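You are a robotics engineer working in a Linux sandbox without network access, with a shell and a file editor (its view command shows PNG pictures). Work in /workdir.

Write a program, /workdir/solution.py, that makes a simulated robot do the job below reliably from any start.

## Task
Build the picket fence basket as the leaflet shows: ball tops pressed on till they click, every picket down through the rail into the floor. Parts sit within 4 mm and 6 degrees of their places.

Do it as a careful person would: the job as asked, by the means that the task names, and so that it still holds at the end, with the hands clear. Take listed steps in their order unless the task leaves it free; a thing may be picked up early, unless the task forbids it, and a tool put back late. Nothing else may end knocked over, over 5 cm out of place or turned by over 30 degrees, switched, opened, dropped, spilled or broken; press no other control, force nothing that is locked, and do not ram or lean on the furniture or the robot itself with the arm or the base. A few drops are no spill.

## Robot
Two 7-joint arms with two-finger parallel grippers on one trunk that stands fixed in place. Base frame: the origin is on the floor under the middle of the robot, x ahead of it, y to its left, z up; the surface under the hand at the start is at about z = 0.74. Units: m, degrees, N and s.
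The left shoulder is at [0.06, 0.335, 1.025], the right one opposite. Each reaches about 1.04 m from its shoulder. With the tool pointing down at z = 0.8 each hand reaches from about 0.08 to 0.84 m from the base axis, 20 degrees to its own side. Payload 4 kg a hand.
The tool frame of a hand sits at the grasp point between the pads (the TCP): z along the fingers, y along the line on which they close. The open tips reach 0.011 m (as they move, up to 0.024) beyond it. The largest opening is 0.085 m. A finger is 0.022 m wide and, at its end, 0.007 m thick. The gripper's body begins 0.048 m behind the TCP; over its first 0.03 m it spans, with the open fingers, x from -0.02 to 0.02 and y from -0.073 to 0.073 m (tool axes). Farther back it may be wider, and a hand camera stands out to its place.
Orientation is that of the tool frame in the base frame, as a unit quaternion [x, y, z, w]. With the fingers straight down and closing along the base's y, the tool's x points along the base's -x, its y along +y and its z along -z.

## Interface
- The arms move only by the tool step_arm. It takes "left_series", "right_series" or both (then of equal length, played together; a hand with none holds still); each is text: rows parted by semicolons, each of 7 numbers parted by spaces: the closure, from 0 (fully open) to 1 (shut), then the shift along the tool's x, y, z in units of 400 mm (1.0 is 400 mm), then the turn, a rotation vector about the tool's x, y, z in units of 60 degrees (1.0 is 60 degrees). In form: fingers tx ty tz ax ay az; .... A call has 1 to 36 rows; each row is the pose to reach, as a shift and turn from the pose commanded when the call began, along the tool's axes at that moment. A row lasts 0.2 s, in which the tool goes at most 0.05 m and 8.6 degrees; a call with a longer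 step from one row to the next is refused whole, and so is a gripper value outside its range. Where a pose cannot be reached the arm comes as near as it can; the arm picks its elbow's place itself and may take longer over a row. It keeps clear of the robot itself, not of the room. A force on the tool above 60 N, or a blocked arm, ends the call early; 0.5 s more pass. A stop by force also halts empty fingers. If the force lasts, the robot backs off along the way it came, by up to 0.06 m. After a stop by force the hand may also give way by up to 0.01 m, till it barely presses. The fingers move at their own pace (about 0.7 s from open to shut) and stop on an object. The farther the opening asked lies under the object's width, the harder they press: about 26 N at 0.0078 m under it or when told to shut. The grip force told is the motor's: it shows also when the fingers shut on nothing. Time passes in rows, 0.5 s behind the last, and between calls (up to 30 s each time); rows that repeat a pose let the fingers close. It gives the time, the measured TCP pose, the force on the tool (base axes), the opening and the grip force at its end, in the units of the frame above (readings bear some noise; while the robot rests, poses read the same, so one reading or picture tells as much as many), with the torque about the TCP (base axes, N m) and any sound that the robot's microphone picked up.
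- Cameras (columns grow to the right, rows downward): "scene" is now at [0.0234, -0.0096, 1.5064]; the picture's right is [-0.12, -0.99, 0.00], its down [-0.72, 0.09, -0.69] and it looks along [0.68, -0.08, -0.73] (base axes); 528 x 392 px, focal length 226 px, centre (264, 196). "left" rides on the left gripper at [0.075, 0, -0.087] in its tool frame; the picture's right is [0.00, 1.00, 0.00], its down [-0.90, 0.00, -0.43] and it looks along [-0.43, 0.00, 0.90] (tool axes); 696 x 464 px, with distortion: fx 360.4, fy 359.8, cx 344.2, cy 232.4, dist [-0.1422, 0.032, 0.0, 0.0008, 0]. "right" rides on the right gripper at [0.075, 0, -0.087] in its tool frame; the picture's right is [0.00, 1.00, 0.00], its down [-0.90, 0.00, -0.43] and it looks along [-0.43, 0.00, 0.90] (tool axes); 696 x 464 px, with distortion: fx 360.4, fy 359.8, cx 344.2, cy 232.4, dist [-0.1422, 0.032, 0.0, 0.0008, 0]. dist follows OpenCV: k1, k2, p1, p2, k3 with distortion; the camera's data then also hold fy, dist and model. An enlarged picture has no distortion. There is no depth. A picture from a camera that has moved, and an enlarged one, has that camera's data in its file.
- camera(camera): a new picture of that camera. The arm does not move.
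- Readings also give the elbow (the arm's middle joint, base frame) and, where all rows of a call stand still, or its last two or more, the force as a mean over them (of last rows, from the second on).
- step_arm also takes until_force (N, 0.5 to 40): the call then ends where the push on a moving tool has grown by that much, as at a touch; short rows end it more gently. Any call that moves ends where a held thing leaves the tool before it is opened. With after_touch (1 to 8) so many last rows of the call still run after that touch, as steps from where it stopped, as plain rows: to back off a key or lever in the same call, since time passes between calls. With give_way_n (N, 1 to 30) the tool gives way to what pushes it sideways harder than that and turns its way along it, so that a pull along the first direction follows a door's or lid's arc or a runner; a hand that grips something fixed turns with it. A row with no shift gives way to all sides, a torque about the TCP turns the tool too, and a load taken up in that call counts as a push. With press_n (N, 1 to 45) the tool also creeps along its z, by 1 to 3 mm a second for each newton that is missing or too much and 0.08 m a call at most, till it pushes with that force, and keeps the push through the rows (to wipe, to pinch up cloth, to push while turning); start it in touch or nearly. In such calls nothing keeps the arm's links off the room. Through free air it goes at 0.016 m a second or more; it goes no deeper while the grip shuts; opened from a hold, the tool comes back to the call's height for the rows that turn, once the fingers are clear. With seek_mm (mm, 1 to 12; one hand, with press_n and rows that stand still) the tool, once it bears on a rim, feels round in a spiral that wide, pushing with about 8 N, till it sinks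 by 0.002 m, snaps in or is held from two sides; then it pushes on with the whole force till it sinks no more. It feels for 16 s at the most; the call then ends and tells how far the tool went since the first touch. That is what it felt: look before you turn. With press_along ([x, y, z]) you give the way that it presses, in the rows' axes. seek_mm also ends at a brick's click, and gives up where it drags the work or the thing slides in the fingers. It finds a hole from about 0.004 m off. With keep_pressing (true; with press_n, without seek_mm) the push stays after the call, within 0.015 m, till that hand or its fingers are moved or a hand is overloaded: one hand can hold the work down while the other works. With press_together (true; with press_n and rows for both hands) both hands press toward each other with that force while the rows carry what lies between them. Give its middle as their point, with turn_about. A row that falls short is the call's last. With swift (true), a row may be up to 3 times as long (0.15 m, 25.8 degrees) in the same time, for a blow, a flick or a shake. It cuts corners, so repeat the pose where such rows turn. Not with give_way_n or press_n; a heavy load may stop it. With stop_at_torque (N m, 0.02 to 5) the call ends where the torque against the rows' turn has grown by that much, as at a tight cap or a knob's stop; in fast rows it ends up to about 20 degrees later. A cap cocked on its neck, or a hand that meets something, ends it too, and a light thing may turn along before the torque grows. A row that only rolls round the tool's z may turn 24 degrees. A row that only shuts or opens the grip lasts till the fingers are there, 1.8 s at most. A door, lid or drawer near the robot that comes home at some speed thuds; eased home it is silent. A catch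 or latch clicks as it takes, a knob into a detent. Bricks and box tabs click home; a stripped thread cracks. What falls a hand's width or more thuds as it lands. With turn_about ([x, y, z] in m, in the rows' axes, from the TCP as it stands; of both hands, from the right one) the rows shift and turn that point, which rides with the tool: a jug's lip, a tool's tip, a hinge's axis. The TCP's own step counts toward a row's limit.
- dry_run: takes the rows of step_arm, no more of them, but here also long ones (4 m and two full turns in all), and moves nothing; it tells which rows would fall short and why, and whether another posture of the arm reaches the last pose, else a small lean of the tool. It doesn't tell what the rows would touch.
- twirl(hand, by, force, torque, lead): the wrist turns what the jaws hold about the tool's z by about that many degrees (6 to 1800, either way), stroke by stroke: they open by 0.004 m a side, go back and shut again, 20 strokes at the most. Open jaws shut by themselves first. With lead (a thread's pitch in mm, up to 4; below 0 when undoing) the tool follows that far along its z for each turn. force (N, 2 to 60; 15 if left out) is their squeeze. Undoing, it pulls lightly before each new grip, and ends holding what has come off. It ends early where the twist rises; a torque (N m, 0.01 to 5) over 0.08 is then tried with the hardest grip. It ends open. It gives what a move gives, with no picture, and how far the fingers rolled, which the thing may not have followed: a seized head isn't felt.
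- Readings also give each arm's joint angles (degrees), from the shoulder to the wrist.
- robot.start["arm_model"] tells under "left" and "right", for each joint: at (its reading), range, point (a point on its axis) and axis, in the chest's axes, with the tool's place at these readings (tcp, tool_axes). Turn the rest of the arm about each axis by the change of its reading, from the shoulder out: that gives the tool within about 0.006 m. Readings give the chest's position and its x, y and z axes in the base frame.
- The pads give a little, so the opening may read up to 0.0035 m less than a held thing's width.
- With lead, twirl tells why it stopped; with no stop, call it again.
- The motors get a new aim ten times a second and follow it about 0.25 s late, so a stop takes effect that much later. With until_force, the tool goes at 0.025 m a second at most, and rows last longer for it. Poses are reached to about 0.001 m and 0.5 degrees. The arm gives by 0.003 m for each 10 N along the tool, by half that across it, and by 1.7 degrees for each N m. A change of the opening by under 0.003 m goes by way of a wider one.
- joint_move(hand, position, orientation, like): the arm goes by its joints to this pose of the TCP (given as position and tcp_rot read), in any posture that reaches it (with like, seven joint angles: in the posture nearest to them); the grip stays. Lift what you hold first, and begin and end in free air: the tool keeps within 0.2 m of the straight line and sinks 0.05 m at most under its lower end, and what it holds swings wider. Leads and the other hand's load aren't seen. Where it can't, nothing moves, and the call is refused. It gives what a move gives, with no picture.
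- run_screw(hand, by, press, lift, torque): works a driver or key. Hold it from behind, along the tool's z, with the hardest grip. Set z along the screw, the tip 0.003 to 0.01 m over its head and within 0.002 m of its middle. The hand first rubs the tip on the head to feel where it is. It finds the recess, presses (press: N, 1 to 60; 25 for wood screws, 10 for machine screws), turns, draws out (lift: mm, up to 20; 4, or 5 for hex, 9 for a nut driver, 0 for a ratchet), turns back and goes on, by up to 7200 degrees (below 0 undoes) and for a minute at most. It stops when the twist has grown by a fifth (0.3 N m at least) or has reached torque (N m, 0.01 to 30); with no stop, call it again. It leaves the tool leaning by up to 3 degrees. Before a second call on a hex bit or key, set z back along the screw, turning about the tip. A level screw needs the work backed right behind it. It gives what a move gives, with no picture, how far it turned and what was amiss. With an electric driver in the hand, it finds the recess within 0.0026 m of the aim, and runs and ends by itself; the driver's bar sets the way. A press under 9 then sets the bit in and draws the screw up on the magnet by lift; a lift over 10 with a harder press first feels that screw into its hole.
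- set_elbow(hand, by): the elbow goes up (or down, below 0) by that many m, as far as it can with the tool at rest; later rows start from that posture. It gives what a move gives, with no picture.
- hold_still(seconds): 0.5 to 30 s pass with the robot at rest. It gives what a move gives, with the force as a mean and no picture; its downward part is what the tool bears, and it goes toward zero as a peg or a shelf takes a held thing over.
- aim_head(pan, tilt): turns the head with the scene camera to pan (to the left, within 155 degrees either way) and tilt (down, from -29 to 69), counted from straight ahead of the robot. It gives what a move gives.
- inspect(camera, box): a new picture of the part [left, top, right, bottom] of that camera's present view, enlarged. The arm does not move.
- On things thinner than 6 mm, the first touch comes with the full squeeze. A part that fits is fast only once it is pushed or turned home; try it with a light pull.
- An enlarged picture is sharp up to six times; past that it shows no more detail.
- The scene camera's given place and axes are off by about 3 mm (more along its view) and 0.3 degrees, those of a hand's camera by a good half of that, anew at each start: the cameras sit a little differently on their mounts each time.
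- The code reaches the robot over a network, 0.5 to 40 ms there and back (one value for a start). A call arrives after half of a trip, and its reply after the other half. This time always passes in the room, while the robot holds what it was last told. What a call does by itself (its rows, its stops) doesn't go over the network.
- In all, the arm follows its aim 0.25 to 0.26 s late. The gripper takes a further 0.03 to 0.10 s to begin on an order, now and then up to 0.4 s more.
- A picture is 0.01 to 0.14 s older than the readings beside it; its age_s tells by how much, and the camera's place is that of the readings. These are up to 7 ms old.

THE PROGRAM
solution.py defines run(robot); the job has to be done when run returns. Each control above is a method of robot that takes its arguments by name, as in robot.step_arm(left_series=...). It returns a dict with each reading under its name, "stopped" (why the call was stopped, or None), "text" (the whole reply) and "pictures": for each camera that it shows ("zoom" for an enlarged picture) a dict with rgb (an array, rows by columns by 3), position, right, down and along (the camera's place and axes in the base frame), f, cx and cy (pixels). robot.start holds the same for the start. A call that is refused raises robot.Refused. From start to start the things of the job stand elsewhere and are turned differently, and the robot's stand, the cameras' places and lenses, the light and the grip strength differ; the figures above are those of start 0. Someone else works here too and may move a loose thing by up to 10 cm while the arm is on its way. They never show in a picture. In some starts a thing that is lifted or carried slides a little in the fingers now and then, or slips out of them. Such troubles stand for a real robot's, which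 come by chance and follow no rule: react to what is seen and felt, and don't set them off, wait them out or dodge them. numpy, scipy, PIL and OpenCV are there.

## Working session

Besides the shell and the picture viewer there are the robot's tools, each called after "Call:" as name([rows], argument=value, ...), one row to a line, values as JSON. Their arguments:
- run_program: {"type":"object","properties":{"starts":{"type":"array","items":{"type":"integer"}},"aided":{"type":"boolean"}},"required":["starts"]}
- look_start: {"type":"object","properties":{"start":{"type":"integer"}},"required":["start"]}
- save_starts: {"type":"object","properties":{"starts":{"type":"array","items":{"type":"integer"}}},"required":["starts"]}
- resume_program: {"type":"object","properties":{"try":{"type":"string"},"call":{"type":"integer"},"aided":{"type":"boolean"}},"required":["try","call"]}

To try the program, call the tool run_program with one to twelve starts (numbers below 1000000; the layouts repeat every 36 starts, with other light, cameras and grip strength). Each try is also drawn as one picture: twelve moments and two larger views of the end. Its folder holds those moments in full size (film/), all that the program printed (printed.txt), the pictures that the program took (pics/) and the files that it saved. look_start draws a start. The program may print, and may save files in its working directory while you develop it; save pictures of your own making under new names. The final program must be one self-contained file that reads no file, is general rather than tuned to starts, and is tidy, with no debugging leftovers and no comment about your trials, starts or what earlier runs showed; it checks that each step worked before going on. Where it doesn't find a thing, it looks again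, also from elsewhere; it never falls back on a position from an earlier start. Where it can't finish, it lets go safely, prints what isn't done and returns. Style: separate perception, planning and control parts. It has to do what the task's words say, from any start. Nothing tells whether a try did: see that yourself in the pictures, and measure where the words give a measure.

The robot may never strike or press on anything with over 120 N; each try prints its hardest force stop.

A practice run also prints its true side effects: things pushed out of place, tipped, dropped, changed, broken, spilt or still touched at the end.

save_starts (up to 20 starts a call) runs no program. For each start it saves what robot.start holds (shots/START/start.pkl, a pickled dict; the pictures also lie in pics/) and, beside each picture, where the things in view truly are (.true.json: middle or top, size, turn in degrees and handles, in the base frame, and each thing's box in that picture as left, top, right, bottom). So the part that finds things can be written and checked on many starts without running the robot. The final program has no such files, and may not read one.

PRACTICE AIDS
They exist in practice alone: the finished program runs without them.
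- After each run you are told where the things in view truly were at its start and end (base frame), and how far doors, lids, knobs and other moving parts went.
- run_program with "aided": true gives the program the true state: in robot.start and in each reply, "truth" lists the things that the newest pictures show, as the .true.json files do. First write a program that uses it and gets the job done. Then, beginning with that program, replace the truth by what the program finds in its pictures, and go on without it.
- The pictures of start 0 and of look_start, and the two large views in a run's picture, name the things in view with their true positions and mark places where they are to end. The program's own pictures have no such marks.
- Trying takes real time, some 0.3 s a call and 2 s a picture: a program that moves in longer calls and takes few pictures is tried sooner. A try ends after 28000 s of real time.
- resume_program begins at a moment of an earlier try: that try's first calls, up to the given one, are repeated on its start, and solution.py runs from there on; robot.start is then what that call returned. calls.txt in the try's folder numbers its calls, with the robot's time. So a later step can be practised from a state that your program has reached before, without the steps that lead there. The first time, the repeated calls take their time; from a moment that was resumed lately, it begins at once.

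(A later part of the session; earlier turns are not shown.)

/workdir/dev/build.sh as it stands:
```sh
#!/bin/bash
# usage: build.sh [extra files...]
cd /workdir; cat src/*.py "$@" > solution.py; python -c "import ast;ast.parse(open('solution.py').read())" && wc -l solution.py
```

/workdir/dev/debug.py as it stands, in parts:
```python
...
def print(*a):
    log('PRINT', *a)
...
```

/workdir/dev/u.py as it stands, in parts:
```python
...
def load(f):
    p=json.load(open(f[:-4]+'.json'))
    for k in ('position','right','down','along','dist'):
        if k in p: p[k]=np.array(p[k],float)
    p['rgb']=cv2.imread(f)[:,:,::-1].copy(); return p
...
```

```bash
cd /workdir && cat src/58_bench.py src/60_control.py
```

```text
@dataclass(eq=False)
class Place:
    """Where a part may go, in the kit's frame. mouths: the heights over it at which it must find a hole."""
    shape: Shape
    pose: np.ndarray
    mouths: tuple = ()
    colour: str = ""
    step: int = 0

    def __str__(self):
        x, y, _ = origin(self.pose) * 1000
        return f"{self.colour} {self.shape.name} at ({x:.0f}, {y:.0f}) mm from the floor's middle".strip()


@dataclass(eq=False)
class Part:
    """A part with its last known pose. state: 'known', 'unsure' (to be measured) or 'lost' (to be searched)."""
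    shape: Shape
    pose: np.ndarray
    colour: str = ""
    state: str = "known"
    place: Place = None
    vetted: bool = False

    def __str__(self):
        return f"{self.colour} {self.shape.name}".strip()

    @property
    def middle(self):
        return carry(self.pose, self.shape.middle)

    @property
    def fitted(self):
        return self.place is not None and self.place.step > 0

    def put(self, pose, state="known", place=None):
        self.pose, self.state, self.place, self.vetted = pose, state, place, False

    def lose(self, last_pose):
        self.put(last_pose, "lost")


def leaflet_places():
    pin_top = POST_SEAT + POST.top
    return ([Place(POST, shift(x, y, POST_SEAT), (-POST_SEAT,), step=2) for x, y in HOLES]
            + [Place(RAIL, shift(0, 0, RAIL_SEAT), (pin_top - RAIL_SEAT,), step=3)]
            + [Place(BALL, shift(x, y, BALL_SEAT), (pin_top - BALL_SEAT - BALL.foot,), step=4) for x, y in HOLES]
            + [Place(HEART if colour == "red" else PICKET, shift(x, y, PICKET_SEAT) @ turn(angle * EZ),
                     (RAIL_SEAT + RAIL_THICKNESS - PICKET_SEAT, -PICKET_SEAT), colour, 5 if colour == "white" else 6)
               for colour, x, y, angle in PICKET_PLACES])


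def holders(shape):
    """Places on the tray where a part can wait in the attitude in which it is fitted."""
    if shape is BALL:
        return [Place(BALL, shift(-0.145, y, MAT_Z - BALL.foot)) for y in (0.0, -0.045, 0.045, -0.085, 0.085)]
    if shape is RAIL:
        return [Place(RAIL, shift(RAIL_REST))]
    if shape is POST:
        return [Place(POST, shift(socket), (0.021,)) for socket in POST_SOCKETS]
    return [Place(shape, shift(socket), (0.023,)) for socket in PICKET_SOCKETS]


def beds(shape):
    """Places on the mat where a fallen part can be laid down, to be taken up in a better grip."""
    height, tilt = (BALL_RADIUS, BALL_LYING_TILT) if shape is BALL else (0.009, 90)
    middle = 0 * EZ if shape is BALL else shape.middle
    return [Place(shape, shift(x, y, MAT_Z + height) @ turn(heading * EZ) @ turn(tilt * EY) @ shift(-middle))
            for x, y, headings in ((-0.135, 0.0, (90, 270)), (-0.135, -0.04, (90,)), (-0.135, 0.04, (270,)),
                                   (-0.170, 0.0, (90, 270)), (-0.110, 0.0, (90, 270)), (0.0, 0.25, (0, 180)))
            for heading in headings if shape is not RAIL]


class Bench:
    """What is known of the things on the bench."""

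    def __init__(self):
        self.kit = self.leaflet = None
        self.parts = []

    def standing(self, *without):
        return [part for part in self.parts if part.state != "lost" and part not in without]

    def relief(self, *without):
        return Relief(self.kit, self.leaflet, [(part.shape, part.pose) for part in self.standing(*without)])

    def loose(self, shape, colour=""):
        return [part for part in self.standing() if part.shape is shape and part.colour == colour and not part.fitted]

    def pose_of(self, place):
        return self.kit @ place.pose

    def sits_at(self, part, place, tolerance=0.003):
        pose = self.pose_of(place)
        return (part.shape is place.shape and tilt_of(part.pose) < 5
                and np.linalg.norm(part.middle - carry(pose, part.shape.middle)) < tolerance)

    def free(self, places, part):
        """Those of the places that nothing but this part stands in or close to."""
        relief = self.relief(part)
        return [place for place in places if relief.clearance(
            raised(self.pose_of(place), max(place.mouths, default=0) + 0.002), shape_points(part.shape, 0.003)) >= 0.007]

    def move_kit(self, kit):
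        for part in self.parts:
            if part.place:
                part.pose = kit @ inverse(self.kit) @ part.pose
        self.kit = kit

    def resting(self, ball):
        """A ball top's measured pose, set down on the level that it is nearest to."""
        rise = -BALL.foot if tilt_of(ball) < 45 else BALL_RADIUS
        levels = Relief(self.kit, None, []).ground_at(origin(ball) + edge_circle(0 * EZ, 0.003, 1)[:, 0]) + rise
        change = min(levels - origin(ball)[2], key=lambda change: abs(change - 0.002))
        return raised(ball, change) if -0.005 < change < 0.009 else ball


# ----------------------------------------------------------------------------------------------
# Control
# ----------------------------------------------------------------------------------------------

ANY_YAW = [(yaw, 0) for yaw in range(0, 360, 30)]


class Camera:
    def __init__(self, robot, name, hand=None):
        self.robot, self.name, self.hand = robot, name, hand
        self.seat, self.gain, self.offset = np.zeros(6), np.ones(3), np.zeros(3)
        self.last = View(robot.start["pictures"][name])
        if hand:
            self.offset = self.last.eye - carry(hand.pose, CAMERA_PLACE)
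            self.mount = inverse(hand.pose) @ self.last.told

    def develop(self, picture):
        return View(picture, self.seat, self.gain, self.offset)

    def picture(self):
        self.last = self.develop(self.robot.camera(camera=self.name)["pictures"][self.name])
        return self.last

    def zoom(self, points, margin):
        """An enlarged picture of these points and a margin round them."""
        pose = self.hand.pose @ self.mount if self.hand else self.last.told
        around = np.reshape(points, (-1, 1, 3)) + margin * np.concatenate([pose[:3, :2].T, -pose[:3, :2].T])
        pixels, size = self.last.project(around.reshape(-1, 3), pose), self.last.size
        extent = size * np.clip(np.max(np.ptp(pixels, axis=0) / size), 1 / 6, 0.9)
        corner = np.clip((pixels.min(0) + pixels.max(0) - extent) / 2, 0, size - extent)
        box = [int(value) for value in (*corner, *(corner + extent))]
        return self.develop(self.robot.inspect(camera=self.name, box=box)["pictures"]["zoom"])


class Hand:
    """One arm with its gripper. aim is the pose last commanded, pose the one last measured.

    While it has a part in its fingers, hold is the part's pose in the tool frame.
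    """

    def __init__(self, robot, side):
        self.robot, self.side = robot, side
        self.arm = Arm(side, robot.start["arm_model"][side], shift(robot.start["chest position"]))
        self.snaps = 0
        self.read(robot.start)
        self.aim, self.opening = self.pose, FULL_OPENING
        self.part = self.grasp = self.hold = None
        self.camera = Camera(robot, side, self)

    def read(self, reply):
        self.pose = shift(reply[f"{self.side}_position"])
        self.pose[:3, :3] = Rotation.from_quat(reply[f"{self.side}_tcp_rot"]).as_matrix()
        self.width, self.force = reply[f"{self.side}_grip_width"], np.array(reply[f"{self.side}_ft_force"])
        self.joints = np.array(reply[f"{self.side}_joint angles"])
        self.stopped, self.report = reply["stopped"], reply["text"]
        self.snaps += any(line.startswith("heard") and ("snap" in line or "click" in line)
                          for line in self.report.splitlines())

    @property
    def body(self):
        """Points on the hand and on what it holds, in the tool frame."""
        if self.part:
            return loaded_hand(self.grasp.opening, self.part.shape, self.hold)
        return hand_points(max(self.opening, round(self.width, 2)))

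    def follow(self, path, **guards):
        """Goes along poses that lie a row apart. Tells whether it got to their end with no stop."""
        path = list(path)
        while path:
            start, rows = self.aim, []
            while path and len(rows) < 36 and gap(start, path[0])[1] < 160:
                end = path.pop(0)
                step = inverse(start) @ end
                rows.append([1 - self.opening / FULL_OPENING, *origin(step) / 0.4, *turn_of(step) / 60])
            series = "; ".join(" ".join(f"{value:.5f}" for value in row) for row in rows)
            self.read(self.robot.step_arm(**{f"{self.side}_series": series}, **guards))
            arrived = self.update_aim(start, end)
            self.check_hold()
            if not arrived:
                return False
        return True

    def update_aim(self, start, end):
        way, (distance, angle) = origin(end) - origin(start), gap(self.pose, end)
        arrived = not (self.stopped or distance > 0.015 or angle > 4 or "out of reach" in self.report)
        if self.stopped and "row's line" in self.report:
            self.aim = shift(unit(way) * (unit(way) @ (origin(self.pose) - origin(start)))) @ start
        elif not arrived:
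            self.aim = self.pose
        elif distance > 0.0018 + 0.008 * np.linalg.norm(way) and np.linalg.norm(self.force) < 2.5:
            self.aim = shift(origin(self.pose) - origin(end)) @ end
        else:
            self.aim = end
        return arrived

    def check_hold(self):
        if self.part and self.width < 0.0015:
            part, self.part = self.part, None
            part.lose(self.pose @ self.hold)
            raise Setback(f"the {part} slipped out of the fingers")

    def go(self, pose, step=ROW_SHIFT, settle=0, **guards):
        return self.follow(straight_path(self.aim, pose, step) + [pose] * settle, **guards)

    def feel(self, pose, step=0.004, force=5):
        """Goes straight to a pose unless it meets something. Tells whether it got there."""
        return self.go(pose, step, until_force=force)

    def rise(self, height):
        self.go(raised(self.aim, height), 0.012)

    def set_opening(self, opening):
        self.opening = opening
        self.follow([self.aim])

    def swing_to(self, pose, posture):
        """Goes to a pose in free air by the joints, ending in this posture."""
        self.read(self.robot.joint_move(hand=self.side, position=origin(pose).tolist(), like=posture.tolist(),
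                                        orientation=Rotation.from_matrix(pose[:3, :3]).as_quat().tolist()))
        self.aim = self.pose if self.stopped else pose
        self.check_hold()


class Mover:
    """Takes the hands across the bench, one at a time, while the other rests at its side."""

    def __init__(self, robot, bench):
        self.bench, self.busy = bench, None
        self.hands = {side: Hand(robot, side) for side in SIDES}
        self.arms = [hand.arm for hand in self.hands.values()]

    def nearest_hand(self, point):
        lean = 0.06 * SIDES[self.busy.side] if self.busy else 0
        return self.hands["left" if point[1] - origin(self.bench.kit)[1] / 2 + lean > 0 else "right"]

    def side_costs(self, point):
        """What it costs each hand to work here: for taking over, and for reaching across."""
        across = carry(inverse(self.bench.kit), point)[1]
        return {side: (hand is not self.busy) + max(-SIDES[side] * across, 0) / 0.1 for side, hand in self.hands.items()}

    def travel(self, hand, pose):
        """Goes to a pose, or as low over it as the hand is free to move sideways."""
        if self.busy not in (None, hand):
            self.park()
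        self.busy = hand
        path = self.find_route(hand, self.bench.relief(hand.part), pose)
        if not hand.follow(path + path[-1:] * 2):
            raise Setback("an arm was stopped on its way")

    def find_route(self, hand, relief, pose):
        arm, body = hand.arm, hand.body
        for path in routes(arm, relief, hand.aim, pose, body):
            if arm.can_follow(hand.joints, path + straight_path(path[-1], raised(pose, -0.04))):
                return path
        top = raised(relief.hover(hand.aim, body), 0.04)
        hand.go(top, 0.03)
        for path in routes(arm, relief, top, pose, body):
            posture = arm.posture_for(hand.joints, top, path + straight_path(path[-1], pose))
            if posture is not None:
                hand.swing_to(top, posture)
                return path
        raise Setback("no way leads to where the hand has to go")

    def park(self):
        hand = self.busy
        if hand:
            rest = hand.arm.rest
            self.travel(hand, rest)
            if np.abs(hand.joints - hand.arm.joints(rest)).max() > 30:
                hand.swing_to(rest, hand.arm.joints(rest))
        self.busy = None

    def look(self, hand, target, distance, yaws=ANY_YAW, slant_cost=0.2):
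        pose = viewpoint(hand.arm, self.bench.relief(), hand.aim, target, distance, yaws, slant_cost)
        if pose is None:
            raise Setback("no hand can look there")
        hand.opening = FULL_OPENING
        self.travel(hand, pose)
```

```bash
cd /workdir && cat src/65_scout.py src/70_job.py
```

```text
# ----------------------------------------------------------------------------------------------
# The job
# ----------------------------------------------------------------------------------------------

class Scout:
    """Takes the cameras to where they see the things, and keeps the bench's record up to date."""

    def __init__(self, robot, bench, mover):
        self.robot, self.bench, self.mover = robot, bench, mover
        self.head = Camera(robot, "scene")

    def survey(self):
        bench = self.bench
        tray = find_kit(self.head.last)
        for hand in self.mover.hands.values():
            hand.arm.bench = shift(0.5, 0.1, 0.77) if tray is None else tray
            hand.go(raised(hand.aim, max(1.05 - origin(hand.aim)[2], 0)))
            hand.swing_to(hand.arm.rest, hand.arm.joints(hand.arm.rest))
        view, bench.kit = self.find_tray()
        for arm in self.mover.arms:
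            arm.bench = bench.kit
        self.head.gain = colour_gain(view, bench.kit)
        bench.leaflet = find_leaflet(view, bench.kit)
        bench.parts = [Part(HEART, bench.pose_of(place)) for place in holders(PICKET) + holders(POST)]
        self.calibrate()
        self.mover.park()
        bench.leaflet = find_leaflet(self.head.picture(), bench.kit)
        sockets = np.array([bench.pose_of(place) for place in holders(PICKET)])
        colours = picket_colours([self.head.zoom(origin(sockets) + 0.1 * EZ, 0.05)], sockets)
        bench.parts = (
            [Part(place.shape, bench.pose_of(place), place=place) for place in holders(POST) + holders(RAIL)]
            + [Part(HEART if colour == "red" else PICKET, bench.pose_of(place), colour, place=place)
               for place, colour in zip(holders(PICKET), colours)]
            + [Part(BALL, sockets[4], state="lost") for _ in HOLES])

    def find_tray(self):
        for pan, tilt in ((0, 55), (20, 50), (-20, 50), (0, 40), (0, 66)):
            self.robot.aim_head(pan=pan, tilt=tilt)
            view = self.head.picture()
            kit = find_kit(view)
            if kit is not None:
                return view, kit
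        raise Setback("the kit's tray is nowhere to be seen")

    def calibrate(self):
        bench = self.bench
        views = {"scene": [self.head.zoom(carry(bench.kit, [(x, y, 0) for x, y in HOLES]), 0.03)]}
        for side, hand in self.mover.hands.items():
            views[side] = []
            for yaw in (180, 110, 40):
                self.mover.look(hand, origin(bench.kit), 0.29,
                                [(SIDES[side] * (yaw + off), abs(off) / 10) for off in range(-30, 31, 15)], 0.05)
                view = hand.camera.picture()
                if not views[side]:
                    bench.kit, _ = fit_outline([view], bench.kit, floor_outline, [0.02, 0.02, 0, 0, 0, 3],
                                               (0.016, 0.008, 0.004, 0.002))
                    hand.camera.gain = colour_gain(view, bench.kit)
                views[side].append(view)
        bench.kit, seats, used = calibrate(views, bench.kit)
        for camera in (self.head, *(hand.camera for hand in self.mover.hands.values())):
            camera.seat = seats[camera.name]
        log("kit", mm(origin(bench.kit)), yaw_of(bench.kit), used)

    def screened(self, view, *without):
        """The view with what the known things and the arms hide in it."""
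        clouds = [carry(part.pose, shape_points(part.shape, 0.004)) for part in self.bench.standing(*without)]
        clouds += [carry(hand.pose, hand_points(round(hand.width, 3))) for hand in self.mover.hands.values()]
        return view.screened_by(np.concatenate(clouds))

    def overviews(self):
        self.mover.park()
        return [self.head.zoom(carry(self.bench.kit, [(x, y + dy, 0) for x in (-0.3, 0.25) for dy in (-0.3, 0.3)]), 0)
                for y in (-0.25, 0.25)]

    def top_views(self, near):
        """Views down on the parts of the bench that the head sees badly, from the nearest on."""
        kit = self.bench.kit
        targets = carry(kit, [(x, y, MAT_Z) for x, y in (
            (-0.005, -0.25), (-0.095, -0.25), (0.09, -0.25), (-0.08, 0.26), (0.12, 0), (0, 0), (0.08, 0.3), (-0.15, 0),
            (0, 0.14), (0, -0.13))])
        yaws = [(yaw_of(kit) + yaw, 0 if yaw % 180 == 90 else 3) for yaw in range(0, 360, 45)]
        for target in sorted(targets, key=lambda target: np.linalg.norm(target - near)):
            hand = self.mover.nearest_hand(target)
            self.mover.look(hand, target, 0.35, yaws, 0)
            yield [hand.camera.picture()]

    def find_balls(self):
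        bench = self.bench
        balls = [part for part in bench.parts if part.shape is BALL]
        lost = [ball for ball in balls if ball.state == "lost"]
        for views in itertools.chain([self.overviews()], self.top_views(lost[0].middle)):
            known = [origin(ball.pose) for ball in balls if ball not in lost]
            spots = [spot for view in views for spot in spot_balls(view, bench.kit, bench.leaflet, known)]
            for place, share in sorted(spots, key=lambda spot: (spot[1] < 0.5, -spot[0][1])):
                if all(np.linalg.norm(other - place) > 0.028 for other in known):
                    pose = self.examine_ball(place)
                    log("spot", mm(place), share, None if pose is None else (mm(carry(inverse(bench.kit), origin(pose))), tilt_of(pose)))
                    if pose is not None and all(np.linalg.norm(other - origin(pose)) > 0.015 for other in known):
                        lost.pop().put(pose)
                        known.append(origin(pose))
                    if not lost:
                        return
        raise Setback("a ball top is nowhere to be seen")

    def examine_ball(self, place):
        hand = self.mover.nearest_hand(place)
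        self.mover.look(hand, place, 0.28)
        views = [hand.camera.zoom(place, 0.035)]
        pose = measure_ball(views, place)
        if pose is None:
            return None
        self.mover.travel(hand, shift(0.06 * np.sign(hand.arm.shoulder[1] - place[1]) * axis(self.bench.kit, 1)) @ hand.aim)
        views.append(hand.camera.zoom(origin(pose), 0.035))
        pose = measure_ball(views, origin(pose))
        return None if pose is None else measure_ball(views, origin(self.bench.resting(pose)), height_known=True)

    def refresh(self):
        """Measures the parts whose poses are unsure and searches for the lost ones."""
        for part in self.bench.parts:
            if part.state == "unsure" and part.shape is BALL:
                pose = self.examine_ball(origin(part.pose))
                part.lose(part.pose) if pose is None else part.put(pose)
        for part in self.bench.parts:
            if part.state == "lost":
                self.find_balls() if part.shape is BALL else self.find_part(part)

    def find_part(self, part):
        raise RuntimeError("lost")

    def confirm(self, hand, part):
        """Looks at a part from the hand that is about to take it. Gives how far it is off its known place."""
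        if part.shape is BALL:
            seen = measure_ball([hand.camera.zoom(origin(part.pose), 0.035)], origin(part.pose), height_known=True)
        elif part.shape is RAIL:
            seen, share = fit_outline([self.screened(hand.camera.picture(), part)], part.pose, rail_outline,
                                      [0.01, 0.01, 0, 0, 0, 2], (0.006, 0.003, 0.0015))
            log("rail share", share)
            seen = seen if share > 0.35 else None
        else:
            return 0 * EZ
        log("again", part, None if seen is None else (mm(origin(seen) - origin(part.pose)), tilt_of(seen)))
        if seen is None or np.linalg.norm(origin(seen) - origin(part.pose)) > 0.004:
            part.put(part.pose, "unsure")
            raise Setback(f"the {part} is no longer where it was")
        return origin(seen) - origin(part.pose)


def pecks(reach):
    """Sideways offsets at which to try a hole, in rings up to this reach."""
    for ring, radius in enumerate(np.arange(0.001, reach + 1e-6, 0.001)):
        yield 0 * EZ
        count = 4 + 2 * ring
        yield from (radius * axis(turn(360 * (i // 2 / count + i % 2 / 2) * EZ), 0) for i in range(count))


class Fitter:
    """Takes parts up, feels them into their holes and sets them down."""

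    def __init__(self, bench, mover, scout):
        self.bench, self.mover, self.scout = bench, mover, scout

    def pick(self, part, stance):
        hand, grasp = self.mover.hands[stance.side], stance.grasp
        hand.opening = grasp.opening
        self.mover.travel(hand, raised(shift(stance.way_out) @ stance.tool, 0.04))
        tool = shift(self.scout.confirm(hand, part) / 2) @ stance.tool
        door = shift(stance.way_out) @ tool
        for stop in [raised(door, 0.012)] + [door] * bool(stance.way_out.any()) + [tool]:
            if not hand.feel(stop, 0.005 if gap(hand.aim, stop)[0] > 0.02 else 0.003):
                break
        if gap(hand.pose, tool)[0] > 0.003:
            hand.feel(raised(door, max(origin(hand.aim)[2] - origin(door)[2], 0) + 0.001))
            raise Setback(f"the hand met something on its way to the {part}")
        hand.set_opening(0)
        if not -0.003 < hand.width - grasp.width < 0.0025:
            hand.set_opening(grasp.opening)
            hand.feel(door)
            part.put(part.pose, "unsure")
            raise Setback(f"the fingers missed the {part}")
        hand.part, hand.grasp, hand.hold = part, grasp, inverse(grasp.tool)
        hand.hold[[0, 2], 3] += origin(inverse(hand.pose) @ tool)[[0, 2]]
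        if stance.way_out.any():
            hand.rise(0.002)
            hand.feel(raised(door, 0.001))
        hand.rise(0.03)
        return hand

    def height_over(self, hand, pose):
        return origin(hand.pose @ hand.hold)[2] - origin(pose)[2]

    def insert(self, hand, pose, mouths):
        """Lowers the held part through its holes to this pose. Gives how far short of it the hand stopped."""
        self.mover.travel(hand, raised(pose, mouths[0] + 0.03) @ inverse(hand.hold))
        for reach in (0.001, 0.003):
            for offset in pecks(reach):
                short = self.lower(hand, pose @ shift(offset), mouths)
                log("PECK", mm(offset), "short", mm(short))
                if short < mouths[-1] - 0.0055:
                    return short
                hand.rise(0.005)
            self.gauge(hand, raised(pose, mouths[0]))
        raise Setback(f"the {hand.part} doesn't go in")

    def lower(self, hand, pose, mouths):
        height = origin(hand.aim @ hand.hold)[2] - origin(pose)[2]
        stops = [(mouth + above, step) for mouth in mouths for above, step in ((0.004, 0.005), (-0.007, 0.002))]
        stops[-1] = (-0.006, 0.002)
        for level, step in [(height, 0.004)] * bool(gap(hand.aim @ hand.hold, raised(pose, height))[0] > 0.0005) + [
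                stop for stop in stops if stop[0] < height - 0.002]:
            if not hand.feel(raised(pose, level) @ inverse(hand.hold), step, 6) and level < height:
                break
        return self.height_over(hand, pose)

    def gauge(self, hand, entry):
        """Touches the rim beside a hole with the held part, to learn how far it has slid in the fingers."""
        beside = entry @ shift(0.007, 0, 0)
        for pose in (raised(entry, 0.028), raised(beside, 0.028)):
            hand.go(pose @ inverse(hand.hold), 0.012)
        if not hand.feel(raised(beside, -0.008) @ inverse(hand.hold), 0.002, 3):
            slide = self.height_over(hand, beside)
            log("GAUGE", mm(slide))
            hand.hold = inverse(hand.pose) @ raised(hand.pose @ hand.hold, -slide)
        hand.rise(0.008)

    def set_down(self, hand, pose):
        tool = pose @ inverse(hand.hold)
        self.mover.travel(hand, raised(tool, 0.03))
        if hand.feel(raised(tool, 0.012), 0.004, 4):
            hand.feel(raised(tool, -0.010), 0.002, 4)

    def release(self, hand, pose, state, place=None):
        hand.check_hold()
        part, hand.part = hand.part, None
        part.put(pose, state, place)
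        hand.set_opening(hand.grasp.opening)
        hand.rise(0.04)

    def press(self, hand, part, force):
        """Presses a part home with the shut fingertips. Gives how far its top then stands too high."""
        top = carry(part.pose, part.shape.top * EZ)
        tool = pressing_pose(hand.arm, self.bench.relief(part), hand.aim, top)
        if tool is None:
            raise Setback(f"no fingertip reaches the top of the {part}")
        self.mover.travel(hand, raised(tool, 0.03))
        hand.set_opening(0)
        hand.feel(raised(tool, 0.004), 0.003, force)
        hand.feel(raised(tool, -0.014), 0.002, force)
        proud = origin(hand.pose)[2] - origin(tool)[2]
        log("PRESS", part, mm(proud))
        hand.rise(0.02)
        return proud

    def move(self, part, transfer, place):
        """Takes a part to a place and makes sure that it sits there."""
        hand, pose = self.pick(part, transfer.pick), transfer.put.pose
        if not place.mouths:
            self.set_down(hand, pose)
            upright = tilt_of(pose) < 5 and tilt_of(part.pose) < 5
            self.release(hand, pose, "known" if upright else "unsure")
            return
        snaps = hand.snaps
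        short = self.insert(hand, pose, place.mouths)
        if part.shape is BALL and hand.snaps == snaps:
            hand.feel(raised(hand.aim, -0.012), 0.002, 16)
        log("PUT", part, mm(short), mm(self.height_over(hand, pose)), hand.snaps - snaps)
        self.release(hand, pose, "known", place)
        if part.shape is RAIL:
            return
        if hand.snaps == snaps if part.shape is BALL else short > 0.003:
            if abs(self.press(hand, part, 30 if part.shape is BALL else 6)) > 0.003:
                part.put(pose, "unsure")
                raise Setback(f"the {part} is not home")

    def push(self, ball, stroke, picket, pick):
        """Borrows a picket to push a ball top out of a gap that is too narrow for the hand."""
        socket = picket.place
        hand = self.pick(picket, pick)
        start = stroke.start @ inverse(hand.hold)
        self.mover.travel(hand, raised(start, 0.03))
        if hand.feel(raised(start, 0.022), 0.005, 3):
            hand.feel(raised(start, -0.008), 0.002, 3)
        slide = self.height_over(hand, stroke.start) + 0.002
        log("pusher slide", mm(slide))
        if slide < 0.024:
            hand.hold = hand.hold @ shift(0, 0, -slide) if slide > 0.003 else hand.hold
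            hand.rise(0.003)
            hand.feel(stroke.end @ inverse(hand.hold), 0.005, 3)
            ball.put(shift(stroke.push + (origin(hand.aim @ hand.hold) - origin(stroke.end)) * (1, 1, 0)) @ ball.pose)
            hand.go(shift(-0.008 * unit(stroke.push)) @ hand.aim, 0.005)
        ball.state = "unsure"
        self.insert(hand, pick.pose, socket.mouths)
        self.release(hand, pick.pose, "known", socket)


class Job:
    """Works through the leaflet. After each setback it looks again and carries on from what it sees."""

    EASY, HANDY = 16, 5

    def __init__(self, robot):
        self.robot, self.bench, self.places = robot, Bench(), leaflet_places()
        self.mover = Mover(robot, self.bench)
        self.scout = Scout(robot, self.bench, self.mover)
        self.fitter = Fitter(self.bench, self.mover, self.scout)

    def open_places(self):
        return [place for place in self.places if all(part.place is not place for part in self.bench.parts)]

    def plan(self, part, places, pose=None):
        """The best transfer of a part to one of these places, with that place."""
        pose = part.pose if pose is None else pose
        relief, arms = self.bench.relief(part), self.mover.arms
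        by_basket = np.all(np.abs(carry(inverse(self.bench.kit) @ pose, part.shape.middle)[:2]) < (0.16, 0.18))
        stray = part.place is None and pose is part.pose and (part.shape is not BALL or by_basket)
        picks = stances(arms, relief, part.shape, pose, ways_out(relief, part.shape, pose) if stray else (0 * EZ,))
        side_costs, options = self.mover.side_costs(origin(pose)), []
        for place in places:
            grasps = [grasp for grasp in grasps_for(part.shape)
                      if (grasp.fitting or not place.step) and any((side, grasp) in picks for side in SIDES)]
            puts = stances(arms, relief, part.shape, self.bench.pose_of(place), grasps=grasps)
            options.append((best_transfer(picks, puts, side_costs), place))
        return min(options, key=lambda option: option[0].cost, default=(Transfer(np.inf), None))

    def plan_push(self, ball):
        bench, arms = self.bench, self.mover.arms
        picks = {picket: stances(arms, bench.relief(picket), PICKET, picket.pose)
                 for picket in bench.standing() if picket.shape is PICKET and picket.place and not picket.fitted}
        options = [(stroke.cost + pick.cost + abs(pick.roll - roll) / 120, stroke, picket, pick)
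                   for stroke in strokes(arms, bench.relief(ball), ball.pose)[:30]
                   for roll in [self.mover.hands[stroke.side].arm.joints(stroke.start @ stroke.grasp.tool)[6]]
                   for picket in picks for pick in picks[picket].get((stroke.side, stroke.grasp), ())]
        return min(options, key=lambda option: option[0], default=(np.inf,))

    def rearrange(self, part):
        """Brings a part that can't be fitted from where it is a step nearer to that."""
        bench = self.bench
        stands = bench.free(holders(part.shape), part)
        transfer, place = self.plan(part, stands)
        if transfer.cost > self.EASY and tilt_of(part.pose) > 20:
            goals = stands + [place for place in self.open_places() if place.shape is POST is part.shape]
            useful = [bed for bed in bench.free(beds(part.shape), part)
                      if self.plan(part, goals, bench.pose_of(bed))[0].cost < min(transfer.cost, 2 * self.EASY) - 5]
            detour, bed = self.plan(part, useful)
            if detour.cost + 5 < transfer.cost:
                transfer, place = detour, bed
        log("rearrange", part, mm(carry(inverse(bench.kit), part.middle)), "%.1f" % transfer.cost, place)
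        if transfer.cost > self.EASY and part.shape is BALL:
            cost, *push = self.plan_push(part)
            log("stroke", cost)
            if cost + 8 < transfer.cost:
                return self.fitter.push(part, *push)
        if transfer.pick is None:
            raise Setback(f"no hand can get at the {part}")
        self.fitter.move(part, transfer, place)

    def is_awkward(self, ball):
        """Whether a ball top is in the way, or would be hard to get at once the basket's frame stands."""
        bench = self.bench
        frame = [(place.shape, bench.pose_of(place)) for place in self.places if place.step < 5]
        others = [(part.shape, part.pose) for part in bench.standing(ball) if part.shape not in (POST, RAIL)]
        found = stances(self.mover.arms, Relief(bench.kit, bench.leaflet, frame + others), BALL, ball.pose,
                        grasps=[grasp for grasp in grasps_for(BALL) if grasp.fitting])
        cost = min((stance.cost for stance in itertools.chain(*found.values())), default=np.inf)
        by_rail = any(np.linalg.norm(carry(inverse(rail.pose), origin(ball.pose)) + RAIL_HALF[0] * EX) < 0.06
                      for rail in bench.loose(RAIL))
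        log("gather", mm(carry(inverse(bench.kit), origin(ball.pose))), cost, by_rail)
        return cost > self.HANDY or by_rail or tilt_of(ball.pose) > 20

    def advance(self):
        """Does the one thing that is due next."""
        self.scout.refresh()
        place = self.open_places()[0]
        for ball in self.bench.loose(BALL) if place.step < 4 else ():
            if not ball.vetted:
                ball.vetted = True
                if self.is_awkward(ball):
                    return self.rearrange(ball)
        log("=====", place)
        options = [(self.plan(part, [place])[0], part) for part in self.bench.loose(place.shape, place.colour)]
        transfer, part = min(options, key=lambda option: option[0].cost)
        log("choose", part, mm(origin(part.pose)), "%.1f" % transfer.cost)
        if transfer.cost > self.EASY and not (part.place and transfer.pick):
            return self.rearrange(part)
        self.fitter.move(part, transfer, place)

    def build(self):
        self.scout.survey()
        setbacks = 0
        while self.open_places() and setbacks < 14:
            try:
                self.advance()
            except Setback as setback:
                print(setback)
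                setbacks += 1
                for hand in self.mover.hands.values():
                    if hand.part:
                        raise
        self.mover.park()
        self.scout.head.zoom(carry(self.bench.kit, [(x, y, 0.05) for x, y in HOLES]), 0.07)


def run(robot):
    Job(robot).build()
```

```bash
cd /workdir && cat dev/debug.py dev/dropper.py dev/collect.py dev/lib.py
```

```text
# ---- development wrapper ----
import builtins as _b, time as _t, pickle as _p, traceback as _tb
np.set_printoptions(suppress=True, linewidth=220, precision=4)
_log = open('log.txt', 'w')
def log(*a): _b.print(*a, file=_log, flush=True)
def mm(v): return np.round(np.asarray(v) * 1000, 1)
_STD = ('time_s', 'left_', 'right_', 'chest', 'head', 'left joints', 'right joints')
class _Spy:
    def __init__(s, robot): s._r = robot; s.n = 0; s.truth = robot.start.get('truth'); s.last = robot.start; s.t0 = _t.time()
    def __getattr__(s, name):
        f = getattr(s._r, name)
        if name in ('start', 'Refused'): return f
        def call(**kw):
            try: r = f(**kw)
            except s._r.Refused as e:
                s.n += 1; log('  #%d REFUSED' % s.n, name, e); raise
            s.n += 1
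            if 'truth' in r: s.truth = r['truth']
            side = kw.get('hand') or ('left' if 'left_series' in kw else 'right' if 'right_series' in kw else None)
            if side and side + '_position' in r:
                s.last = r
                rows = kw.get(side + '_series', '').count(';') + 1
                log('  #%d %.0fs/%.0fs %s %s%d' % (s.n, r['time_s'], _t.time() - s.t0, side[0], name[:1], rows), mm(r[side + '_position']), 'F', r[side + '_ft_force'], 'T', r[side + '_ft_torque'], 'w%.1f' % (r[side + '_grip_width'] * 1000),
                    'q', np.round(r[side + '_joint angles']).astype(int), {k: v for k, v in kw.items() if k in ('until_force', 'press_n', 'seek_mm')} or '',
                    ' | '.join(l.replace('the force on the tool changed by as much as was asked; the commanded pose now lies on the row\'s line, as far along as the tool got','TOUCH')[:150] for l in r['text'].split('\n') if not l.startswith(_STD)))
                for h in _HOOKS: h(side, r)
            elif name in ('camera', 'inspect'): log('  #%d' % s.n, name, kw)
            else: log('  #%d' % s.n, name, kw)
            return r
        return call
_HOOKS = []
def dump(name, *things):
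    _p.dump(things, open('%03d_%s.pkl' % (SPY.n, name), 'wb'))
_run = run
def run(robot):
    global SPY
    SPY = _Spy(robot)
    try: _run(SPY)
    except Exception:
        log(_tb.format_exc()); _b.print(_tb.format_exc()[-100:])
        SPY.camera(camera='scene'); SPY.camera(camera='left'); SPY.camera(camera='right')
def print(*a):
    log('PRINT', *a)
_init = Job.__init__
def _job_init(self, robot):
    global JOB
    JOB = self; _init(self, robot)
Job.__init__ = _job_init
def _track(side, r):
    hand = JOB.mover.hands[side]
    if hand.part and r.get('truth'):
        pose = shift(r[side + '_position']); pose[:3, :3] = Rotation.from_quat(r[side + '_tcp_rot']).as_matrix()
        s = hand.part.shape; c = carry(pose @ hand.hold, (s.foot + s.top) / 2 * EZ)
        t = min(r['truth'], key=lambda t: np.linalg.norm(t['centre'] - c) + (0 if s.name.split()[-1] in t['name'] else 1))
        d = pose[:3, :3].T @ (t['centre'] - c)
        if np.linalg.norm(d) < 0.06 or s is not BALL:
            log('        TRUE', t['name'], mm(d), 'base', mm(t['centre'] - c), 'tilt', t['tilt'], 'yaw', t['yaw'], 'model', round(tilt_of(pose @ hand.hold), 1), round(yaw_of(pose @ hand.hold), 1))
        if 0.005 < np.linalg.norm(d) < 0.03: log('SLIDE', s.name, mm(d), mm(t['centre'] - c), t['tilt'])
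_HOOKS.append(_track)
# ---- deliberate drops, to get pictures of fallen parts ----
_rng = np.random.default_rng(int(_t.time() * 1e3) % 2**31)
DROP = dict(row=None, odds={})
_travel, _step = Mover.travel, Hand.follow
def _travel2(self, hand, pose):
    DROP['arm'] = bool(hand.part) and self.busy is hand and _rng.random() < DROP['odds'].get(hand.part.shape, 0) and not getattr(hand.part, 'dropped', 0)
    try: _travel(self, hand, pose)
    finally: DROP['arm'] = False
Mover.travel = _travel2
_get = _Spy.__getattr__
def _get2(s, name):
    f = _get(s, name)
    if name != 'step_arm': return f
    def call(**kw):
        key = [k for k in kw if k.endswith('series')][0]; rows = kw[key].split('; ')
        if not DROP.get('arm') or len(rows) < 6: return f(**kw)
        DROP['arm'] = False; hand = JOB.mover.hands[key.split('_')[0]]; hand.part.dropped = 1
        k = min(int(_rng.uniform(-0.05, 1.05) * len(rows)), len(rows) - 3); k = max(k, 0); c = '%.5f' % (1 - (hand.width + 0.004) / FULL_OPENING)
        log('DROPPING', hand.part, k, len(rows))
        kw[key] = '; '.join(rows[:k] + [c + r[r.index(' '):] for r in rows[k:]])
        f(**kw)
        r = f(**{key: '1 0 0 0 0 0 0'}); r['stopped'] = 'dropped'
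        return r
    return call
_Spy.__getattr__ = _get2
def state(part):
    b = JOB.bench
    return dict(kit=b.kit, leaflet=b.leaflet, shape=part.shape.name, colour=part.colour, part=part.pose, truth=SPY.truth,
                hands={s: (h.pose, h.width, h.joints) for s, h in JOB.mover.hands.items()},
                parts=[(p.shape.name, p.pose, p.colour, p.fitted) for p in b.standing(part)],
                cams={c.name: (c.seat, c.gain, c.offset) for c in [JOB.scout.head] + [h.camera for h in JOB.mover.hands.values()]})
def _find_part(self, part):
    shots = []
    def note(name): shots.append((SPY.n, name, state(part)))
    hand = self.mover.busy
    hand.set_opening(FULL_OPENING); hand.rise(0.05); hand.camera.picture(); note(hand.side)
    self.mover.park()
    for y in (-0.25, 0.25):
        self.head.zoom(carry(self.bench.kit, [(x, y + dy, 0) for x in (-0.3, 0.25) for dy in (-0.3, 0.3)]), 0); note('scene')
    self.head.zoom(carry(self.bench.kit, [(x, y + (-0.1 if part.shape.thickness < 0.01 and part.shape is not POST else 0.1), 0) for x in (-0.22, 0.2) for y in (-0.25, 0.25)]), 0); note('scene')
    others = [p.middle for p in self.bench.standing()] + GONE
    cands = [t for t in SPY.truth if part.shape.name.split()[-1] in t['name']]
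    t = max(cands, key=lambda t: min(np.linalg.norm(t['centre'] - o) for o in others))
    c = np.array(t['centre']); GONE.append(c)
    log('FELL', part, mm(carry(inverse(self.bench.kit), c)), t['tilt'], t['yaw'], t['foot_top_z'])
    if c[2] > 0.7:
        hand = self.mover.nearest_hand(c)
        for d in ((0, 0, 0), (0.0, 0.09, 0), (-0.07, -0.04, 0)):
            try: self.mover.look(hand, c * (1, 1, 0) + (0, 0, 0.77) + d, 0.33)
            except Setback: continue
            hand.camera.picture(); note(hand.side)
            hand.camera.zoom(c, 0.085); note(hand.side)
    dump('fell', shots, t)
    self.bench.parts.remove(part)
    if t['foot_top_z'][1] > 0.80:
        self.bench.parts.append(Part(Shape('junk', (((0, 0.03), (t['foot_top_z'][1] - 0.76, 0.03)),)), shift(c[0], c[1], 0.76)))
    JOB.places.remove([p for p in JOB.open_places() if p.shape is part.shape and p.colour == part.colour][0])
    if part.shape is RAIL or len(GONE) >= 5: JOB.places.clear(); raise Setback('enough')
GONE = []
Scout.find_part = _find_part
_run0 = _run
def _run(robot):
    kind = int(round(robot.start['left_position'][0] * 1e4)) % 3
    DROP['odds'] = [{POST: 0.7, RAIL: 1}, {PICKET: 0.45, HEART: 1, BALL: 0.3}, {PICKET: 0.45, HEART: 1, BALL: 0.3}][kind]
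    _run0(robot)
import glob,sys
sys.path.insert(0,'/workdir/dev')
for _f in sorted(glob.glob('/workdir/src/*.py')): exec(compile(open(_f).read(),_f,'exec'))
from u import load,shots,ortho
import pickle,json,time
np.set_printoptions(suppress=True,linewidth=200,precision=3)
def true_kit(s):
    T=[t for f in glob.glob(f'/workdir/shots/{s%36}/pics/*.true.json') for t in json.load(open(f))['things'] if t['name']=='fence rail'][0]
    return shift(T['centre'][0]-.02,T['centre'][1]-.25,.772)
def tile(ims,n,f='/workdir/dev/a.png'):
    H=max(i.shape[0] for i in ims);W=max(i.shape[1] for i in ims);o=[]
    for i in ims:
        c=np.zeros((H,W,3),'u1');c[:i.shape[0],:i.shape[1]]=i;o.append(c)
    while len(o)%n:o.append(o[0]*0)
    cv2.imwrite(f,np.vstack([np.hstack(o[i:i+n]) for i in range(0,len(o),n)]))
def runpics(run):
    "call number -> picture file"
    calls=[int(l.split()[0]) for l in open(run+'/calls.txt') if l.split()[-1] in('camera','inspect')]
    fs=sorted([f for f in glob.glob(run+'/pics/*.png') if '/000_' not in f],key=lambda f:int(f.split('/')[-1].split('_')[0]))
    return dict(zip(calls,fs))
def draw(v,pts,col=(0,255,0),im=None):
    if im is None: im=np.clip(v.rgb[:,:,::-1],0,255).astype('u1').copy()
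    for u in v.project(pts):
        if abs(u).max()<5000: cv2.circle(im,(int(u[0]*16),int(u[1]*16)),14,col,-1,cv2.LINE_AA,4)
    return im
def mm(v): return np.round(np.asarray(v)*1000,1)
SH={s.name:s for s in (POST,BALL,PICKET,HEART,RAIL)}
def truth_near(d,shape,c):
    return min(d['truth'],key=lambda t: np.linalg.norm(t['centre']-c)+(0 if shape.name.split()[-1] in t['name'] else 1))
```

```bash
cd /workdir && dev/build.sh dev/debug.py dev/dropper.py dev/collect.py && python - <<'E'
import pickle,glob
for s in range(36):
    try:
        d=pickle.load(open(f'/workdir/shots/{s}/start.pkl','rb')); print(s,int(round(d['left_position'][0]*1e4))%3,end=' | ')
    except Exception as e: print(s,'-',end=' | ')
E
```

```text
1958 solution.py
0 2 | 1 0 | 2 2 | 3 2 | 4 1 | 5 2 | 6 1 | 7 1 | 8 0 | 9 1 | 10 0 | 11 0 | 12 2 | 13 1 | 14 2 | 15 0 | 16 1 | 17 2 | 18 2 | 19 0 | 20 1 | 21 2 | 22 2 | 23 2 | 24 1 | 25 0 | 26 2 | 27 1 | 28 2 | 29 0 | 30 1 | 31 0 | 32 2 | 33 1 | 34 0 | 35 2 | 
```

Call:
run_program(starts=[1,13,14], aided=true)

```text
start 1: the program ran to its end; ended at 262 s after 144 calls; force stops 0; side effects: pf post is still touched; picture: runs/015_start1/film.png
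truly, at the start (base frame, m): fence rail middle [0.57, 0.33, 0.77], turned -90.0 degrees; fence post middle [0.41, 0.411, 0.813], turned -90.0 degrees; fence post middle [0.41, 0.357, 0.813], turned -90.0 degrees; fence post middle [0.41, 0.303, 0.813], turned -90.0 degrees; fence post middle [0.41, 0.249, 0.813], turned -90.0 degrees; fence picket middle [0.502, -0.145, 0.822], turned -90.0 degrees; heart picket middle [0.591, -0.145, 0.836], turned -90.0 degrees; fence picket middle [0.412, -0.09, 0.822], turned -90.0 degrees; fence picket middle [0.502, -0.09, 0.822], turned -90.0 degrees; fence picket middle [0.592, -0.09, 0.822], turned -90.0 degrees; fence picket middle [0.592, -0.255, 0.822], turned -90.0 degrees; fence picket middle [0.412, -0.2, 0.822], turned -90.0 degrees; fence picket middle [0.502, -0.2, 0.822], turned -90.0 degrees; fence picket middle [0.592, -0.2, 0.822], turned -90.0 degrees; fence picket middle [0.412, -0.145, 0.822], turned -90.0 degrees; ball top middle [0.374, 0.137, 0.767], turned 121.0 degrees
truly, at the end (base frame, m): fence rail middle [0.57, 0.33, 0.77], turned -90.0 degrees; fence post middle [0.604, 0.044, 0.781], turned -140.0 degrees; fence post middle [0.486, 0.168, 0.815], turned -84.0 degrees; fence post middle [0.466, 0.261, 0.761], turned -150.0 degrees; fence post middle [0.41, 0.249, 0.813], turned -103.0 degrees; fence picket middle [0.502, -0.145, 0.822], turned -90.0 degrees; heart picket middle [0.59, -0.145, 0.836], turned -90.0 degrees; fence picket middle [0.41, -0.09, 0.822], turned -90.0 degrees; fence picket middle [0.502, -0.09, 0.822], turned -90.0 degrees; fence picket middle [0.592, -0.09, 0.822], turned -90.0 degrees; fence picket middle [0.592, -0.255, 0.822], turned -90.0 degrees; fence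 picket middle [0.412, -0.2, 0.822], turned -90.0 degrees; fence picket middle [0.502, -0.2, 0.822], turned -90.0 degrees; fence picket middle [0.592, -0.2, 0.822], turned -90.0 degrees; fence picket middle [0.412, -0.145, 0.822], turned -90.0 degrees; ball top middle [0.374, 0.137, 0.767], turned 121.0 degrees
   raise Setback("an arm was stopped on its way")
<run_path>.Setback: an arm was stopped on its way

start 13: the program ran to its end; ended at 1027 s after 504 calls; force stops 0; side effects: none; picture: runs/015_start13/film.png
truly, at the start (base frame, m): fence rail middle [0.52, 0.28, 0.77], turned -90.0 degrees; fence post middle [0.36, 0.361, 0.813], turned -90.0 degrees; fence post middle [0.36, 0.307, 0.813], turned -90.0 degrees; fence post middle [0.36, 0.253, 0.813], turned -90.0 degrees; fence post middle [0.36, 0.199, 0.813], turned -90.0 degrees; fence picket middle [0.452, -0.195, 0.822], turned -90.0 degrees; heart picket middle [0.541, -0.195, 0.836], turned -90.0 degrees; fence picket middle [0.362, -0.14, 0.822], turned -90.0 degrees; fence picket middle [0.452, -0.14, 0.822], turned -90.0 degrees; fence picket middle [0.542, -0.14, 0.822], turned -90.0 degrees; fence picket middle [0.542, -0.305, 0.822], turned -90.0 degrees; fence picket middle [0.362, -0.25, 0.822], turned -90.0 degrees; fence picket middle [0.452, -0.25, 0.822], turned -90.0 degrees; fence picket middle [0.542, -0.25, 0.822], turned -90.0 degrees; fence picket middle [0.362, -0.195, 0.822], turned -90.0 degrees; ball top middle [0.394, 0.039, 0.767], turned 174.0 degrees
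truly, at the end (base frame, m): fence rail middle [0.498, 0.032, 0.858], turned -90.0 degrees; fence post middle [0.561, 0.121, 0.815], turned -100.0 degrees; fence post middle [0.435, -0.056, 0.815], turned -123.0 degrees; fence post middle [0.433, 0.12, 0.815], turned -101.0 degrees; fence post middle [0.562, -0.055, 0.815], turned -107.0 degrees; fence picket middle [0.45, -0.195, 0.822], turned -90.0 degrees; heart picket middle [0.54, -0.195, 0.836], turned -90.0 degrees; fence picket middle [0.561, 0.076, 0.826], turned -90.0 degrees; fence picket middle [0.446, -0.14, 0.822], turned -90.0 degrees; fence picket middle [0.495, -0.139, 0.826], turned -90.0 degrees; fence picket middle [0.54, -0.305, 0.822], turned -91.0 degrees; fence picket middle [0.562, 0.033, 0.826], turned -89.0 degrees; fence picket middle [0.475, 0.102, 0.841], turned 0.0 degrees; fence picket middle [0.522, -0.075, 0.822], turned -2.0 degrees; fence picket middle [0.525, -0.1, 0.754], turned -91.0 degrees; ball top middle [0.562, -0.055, 0.877], turned -175.0 degrees

start 14: the program ran to its end; ended at 1133 s after 580 calls; force stops 0; side effects: pf ball on the floor; picture: runs/015_start14/film.png
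truly, at the start (base frame, m): fence rail middle [0.52, 0.23, 0.77], turned -90.0 degrees; fence post middle [0.36, 0.311, 0.813], turned -90.0 degrees; fence post middle [0.36, 0.257, 0.813], turned -90.0 degrees; fence post middle [0.36, 0.203, 0.813], turned -90.0 degrees; fence post middle [0.36, 0.149, 0.813], turned -90.0 degrees; fence picket middle [0.452, -0.245, 0.822], turned -90.0 degrees; heart picket middle [0.541, -0.245, 0.836], turned -90.0 degrees; fence picket middle [0.362, -0.19, 0.822], turned -90.0 degrees; fence picket middle [0.452, -0.19, 0.822], turned -90.0 degrees; fence picket middle [0.542, -0.19, 0.822], turned -90.0 degrees; fence picket middle [0.542, -0.355, 0.822], turned -90.0 degrees; fence picket middle [0.362, -0.3, 0.822], turned -90.0 degrees; fence picket middle [0.452, -0.3, 0.822], turned -90.0 degrees; fence picket middle [0.542, -0.3, 0.822], turned -90.0 degrees; fence picket middle [0.362, -0.245, 0.822], turned -90.0 degrees; ball top middle [0.275, 0.358, 0.755], turned 8.0 degrees
truly, at the end (base frame, m): fence rail middle [0.5, -0.02, 0.858], turned -90.0 degrees; fence post middle [0.435, -0.107, 0.815], turned -118.0 degrees; fence post middle [0.564, 0.068, 0.815], turned -90.0 degrees; fence post middle [0.563, -0.108, 0.815], turned -90.0 degrees; fence post middle [0.436, 0.068, 0.815], turned -90.0 degrees; fence picket middle [0.452, -0.245, 0.822], turned -90.0 degrees; heart picket middle [0.54, -0.245, 0.836], turned -90.0 degrees; fence picket middle [0.362, -0.19, 0.822], turned -90.0 degrees; fence picket middle [0.452, -0.19, 0.822], turned -90.0 degrees; fence picket middle [0.542, -0.19, 0.822], turned -90.0 degrees; fence picket middle [0.54, -0.355, 0.822], turned -90.0 degrees; fence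 picket middle [0.362, -0.3, 0.822], turned -90.0 degrees; fence picket middle [0.503, -0.143, 0.754], turned -86.0 degrees; fence picket middle [0.542, -0.3, 0.822], turned -90.0 degrees; fence picket middle [0.362, -0.245, 0.822], turned -90.0 degrees; ball top middle [0.285, -0.097, 0.755], turned -145.0 degrees
```

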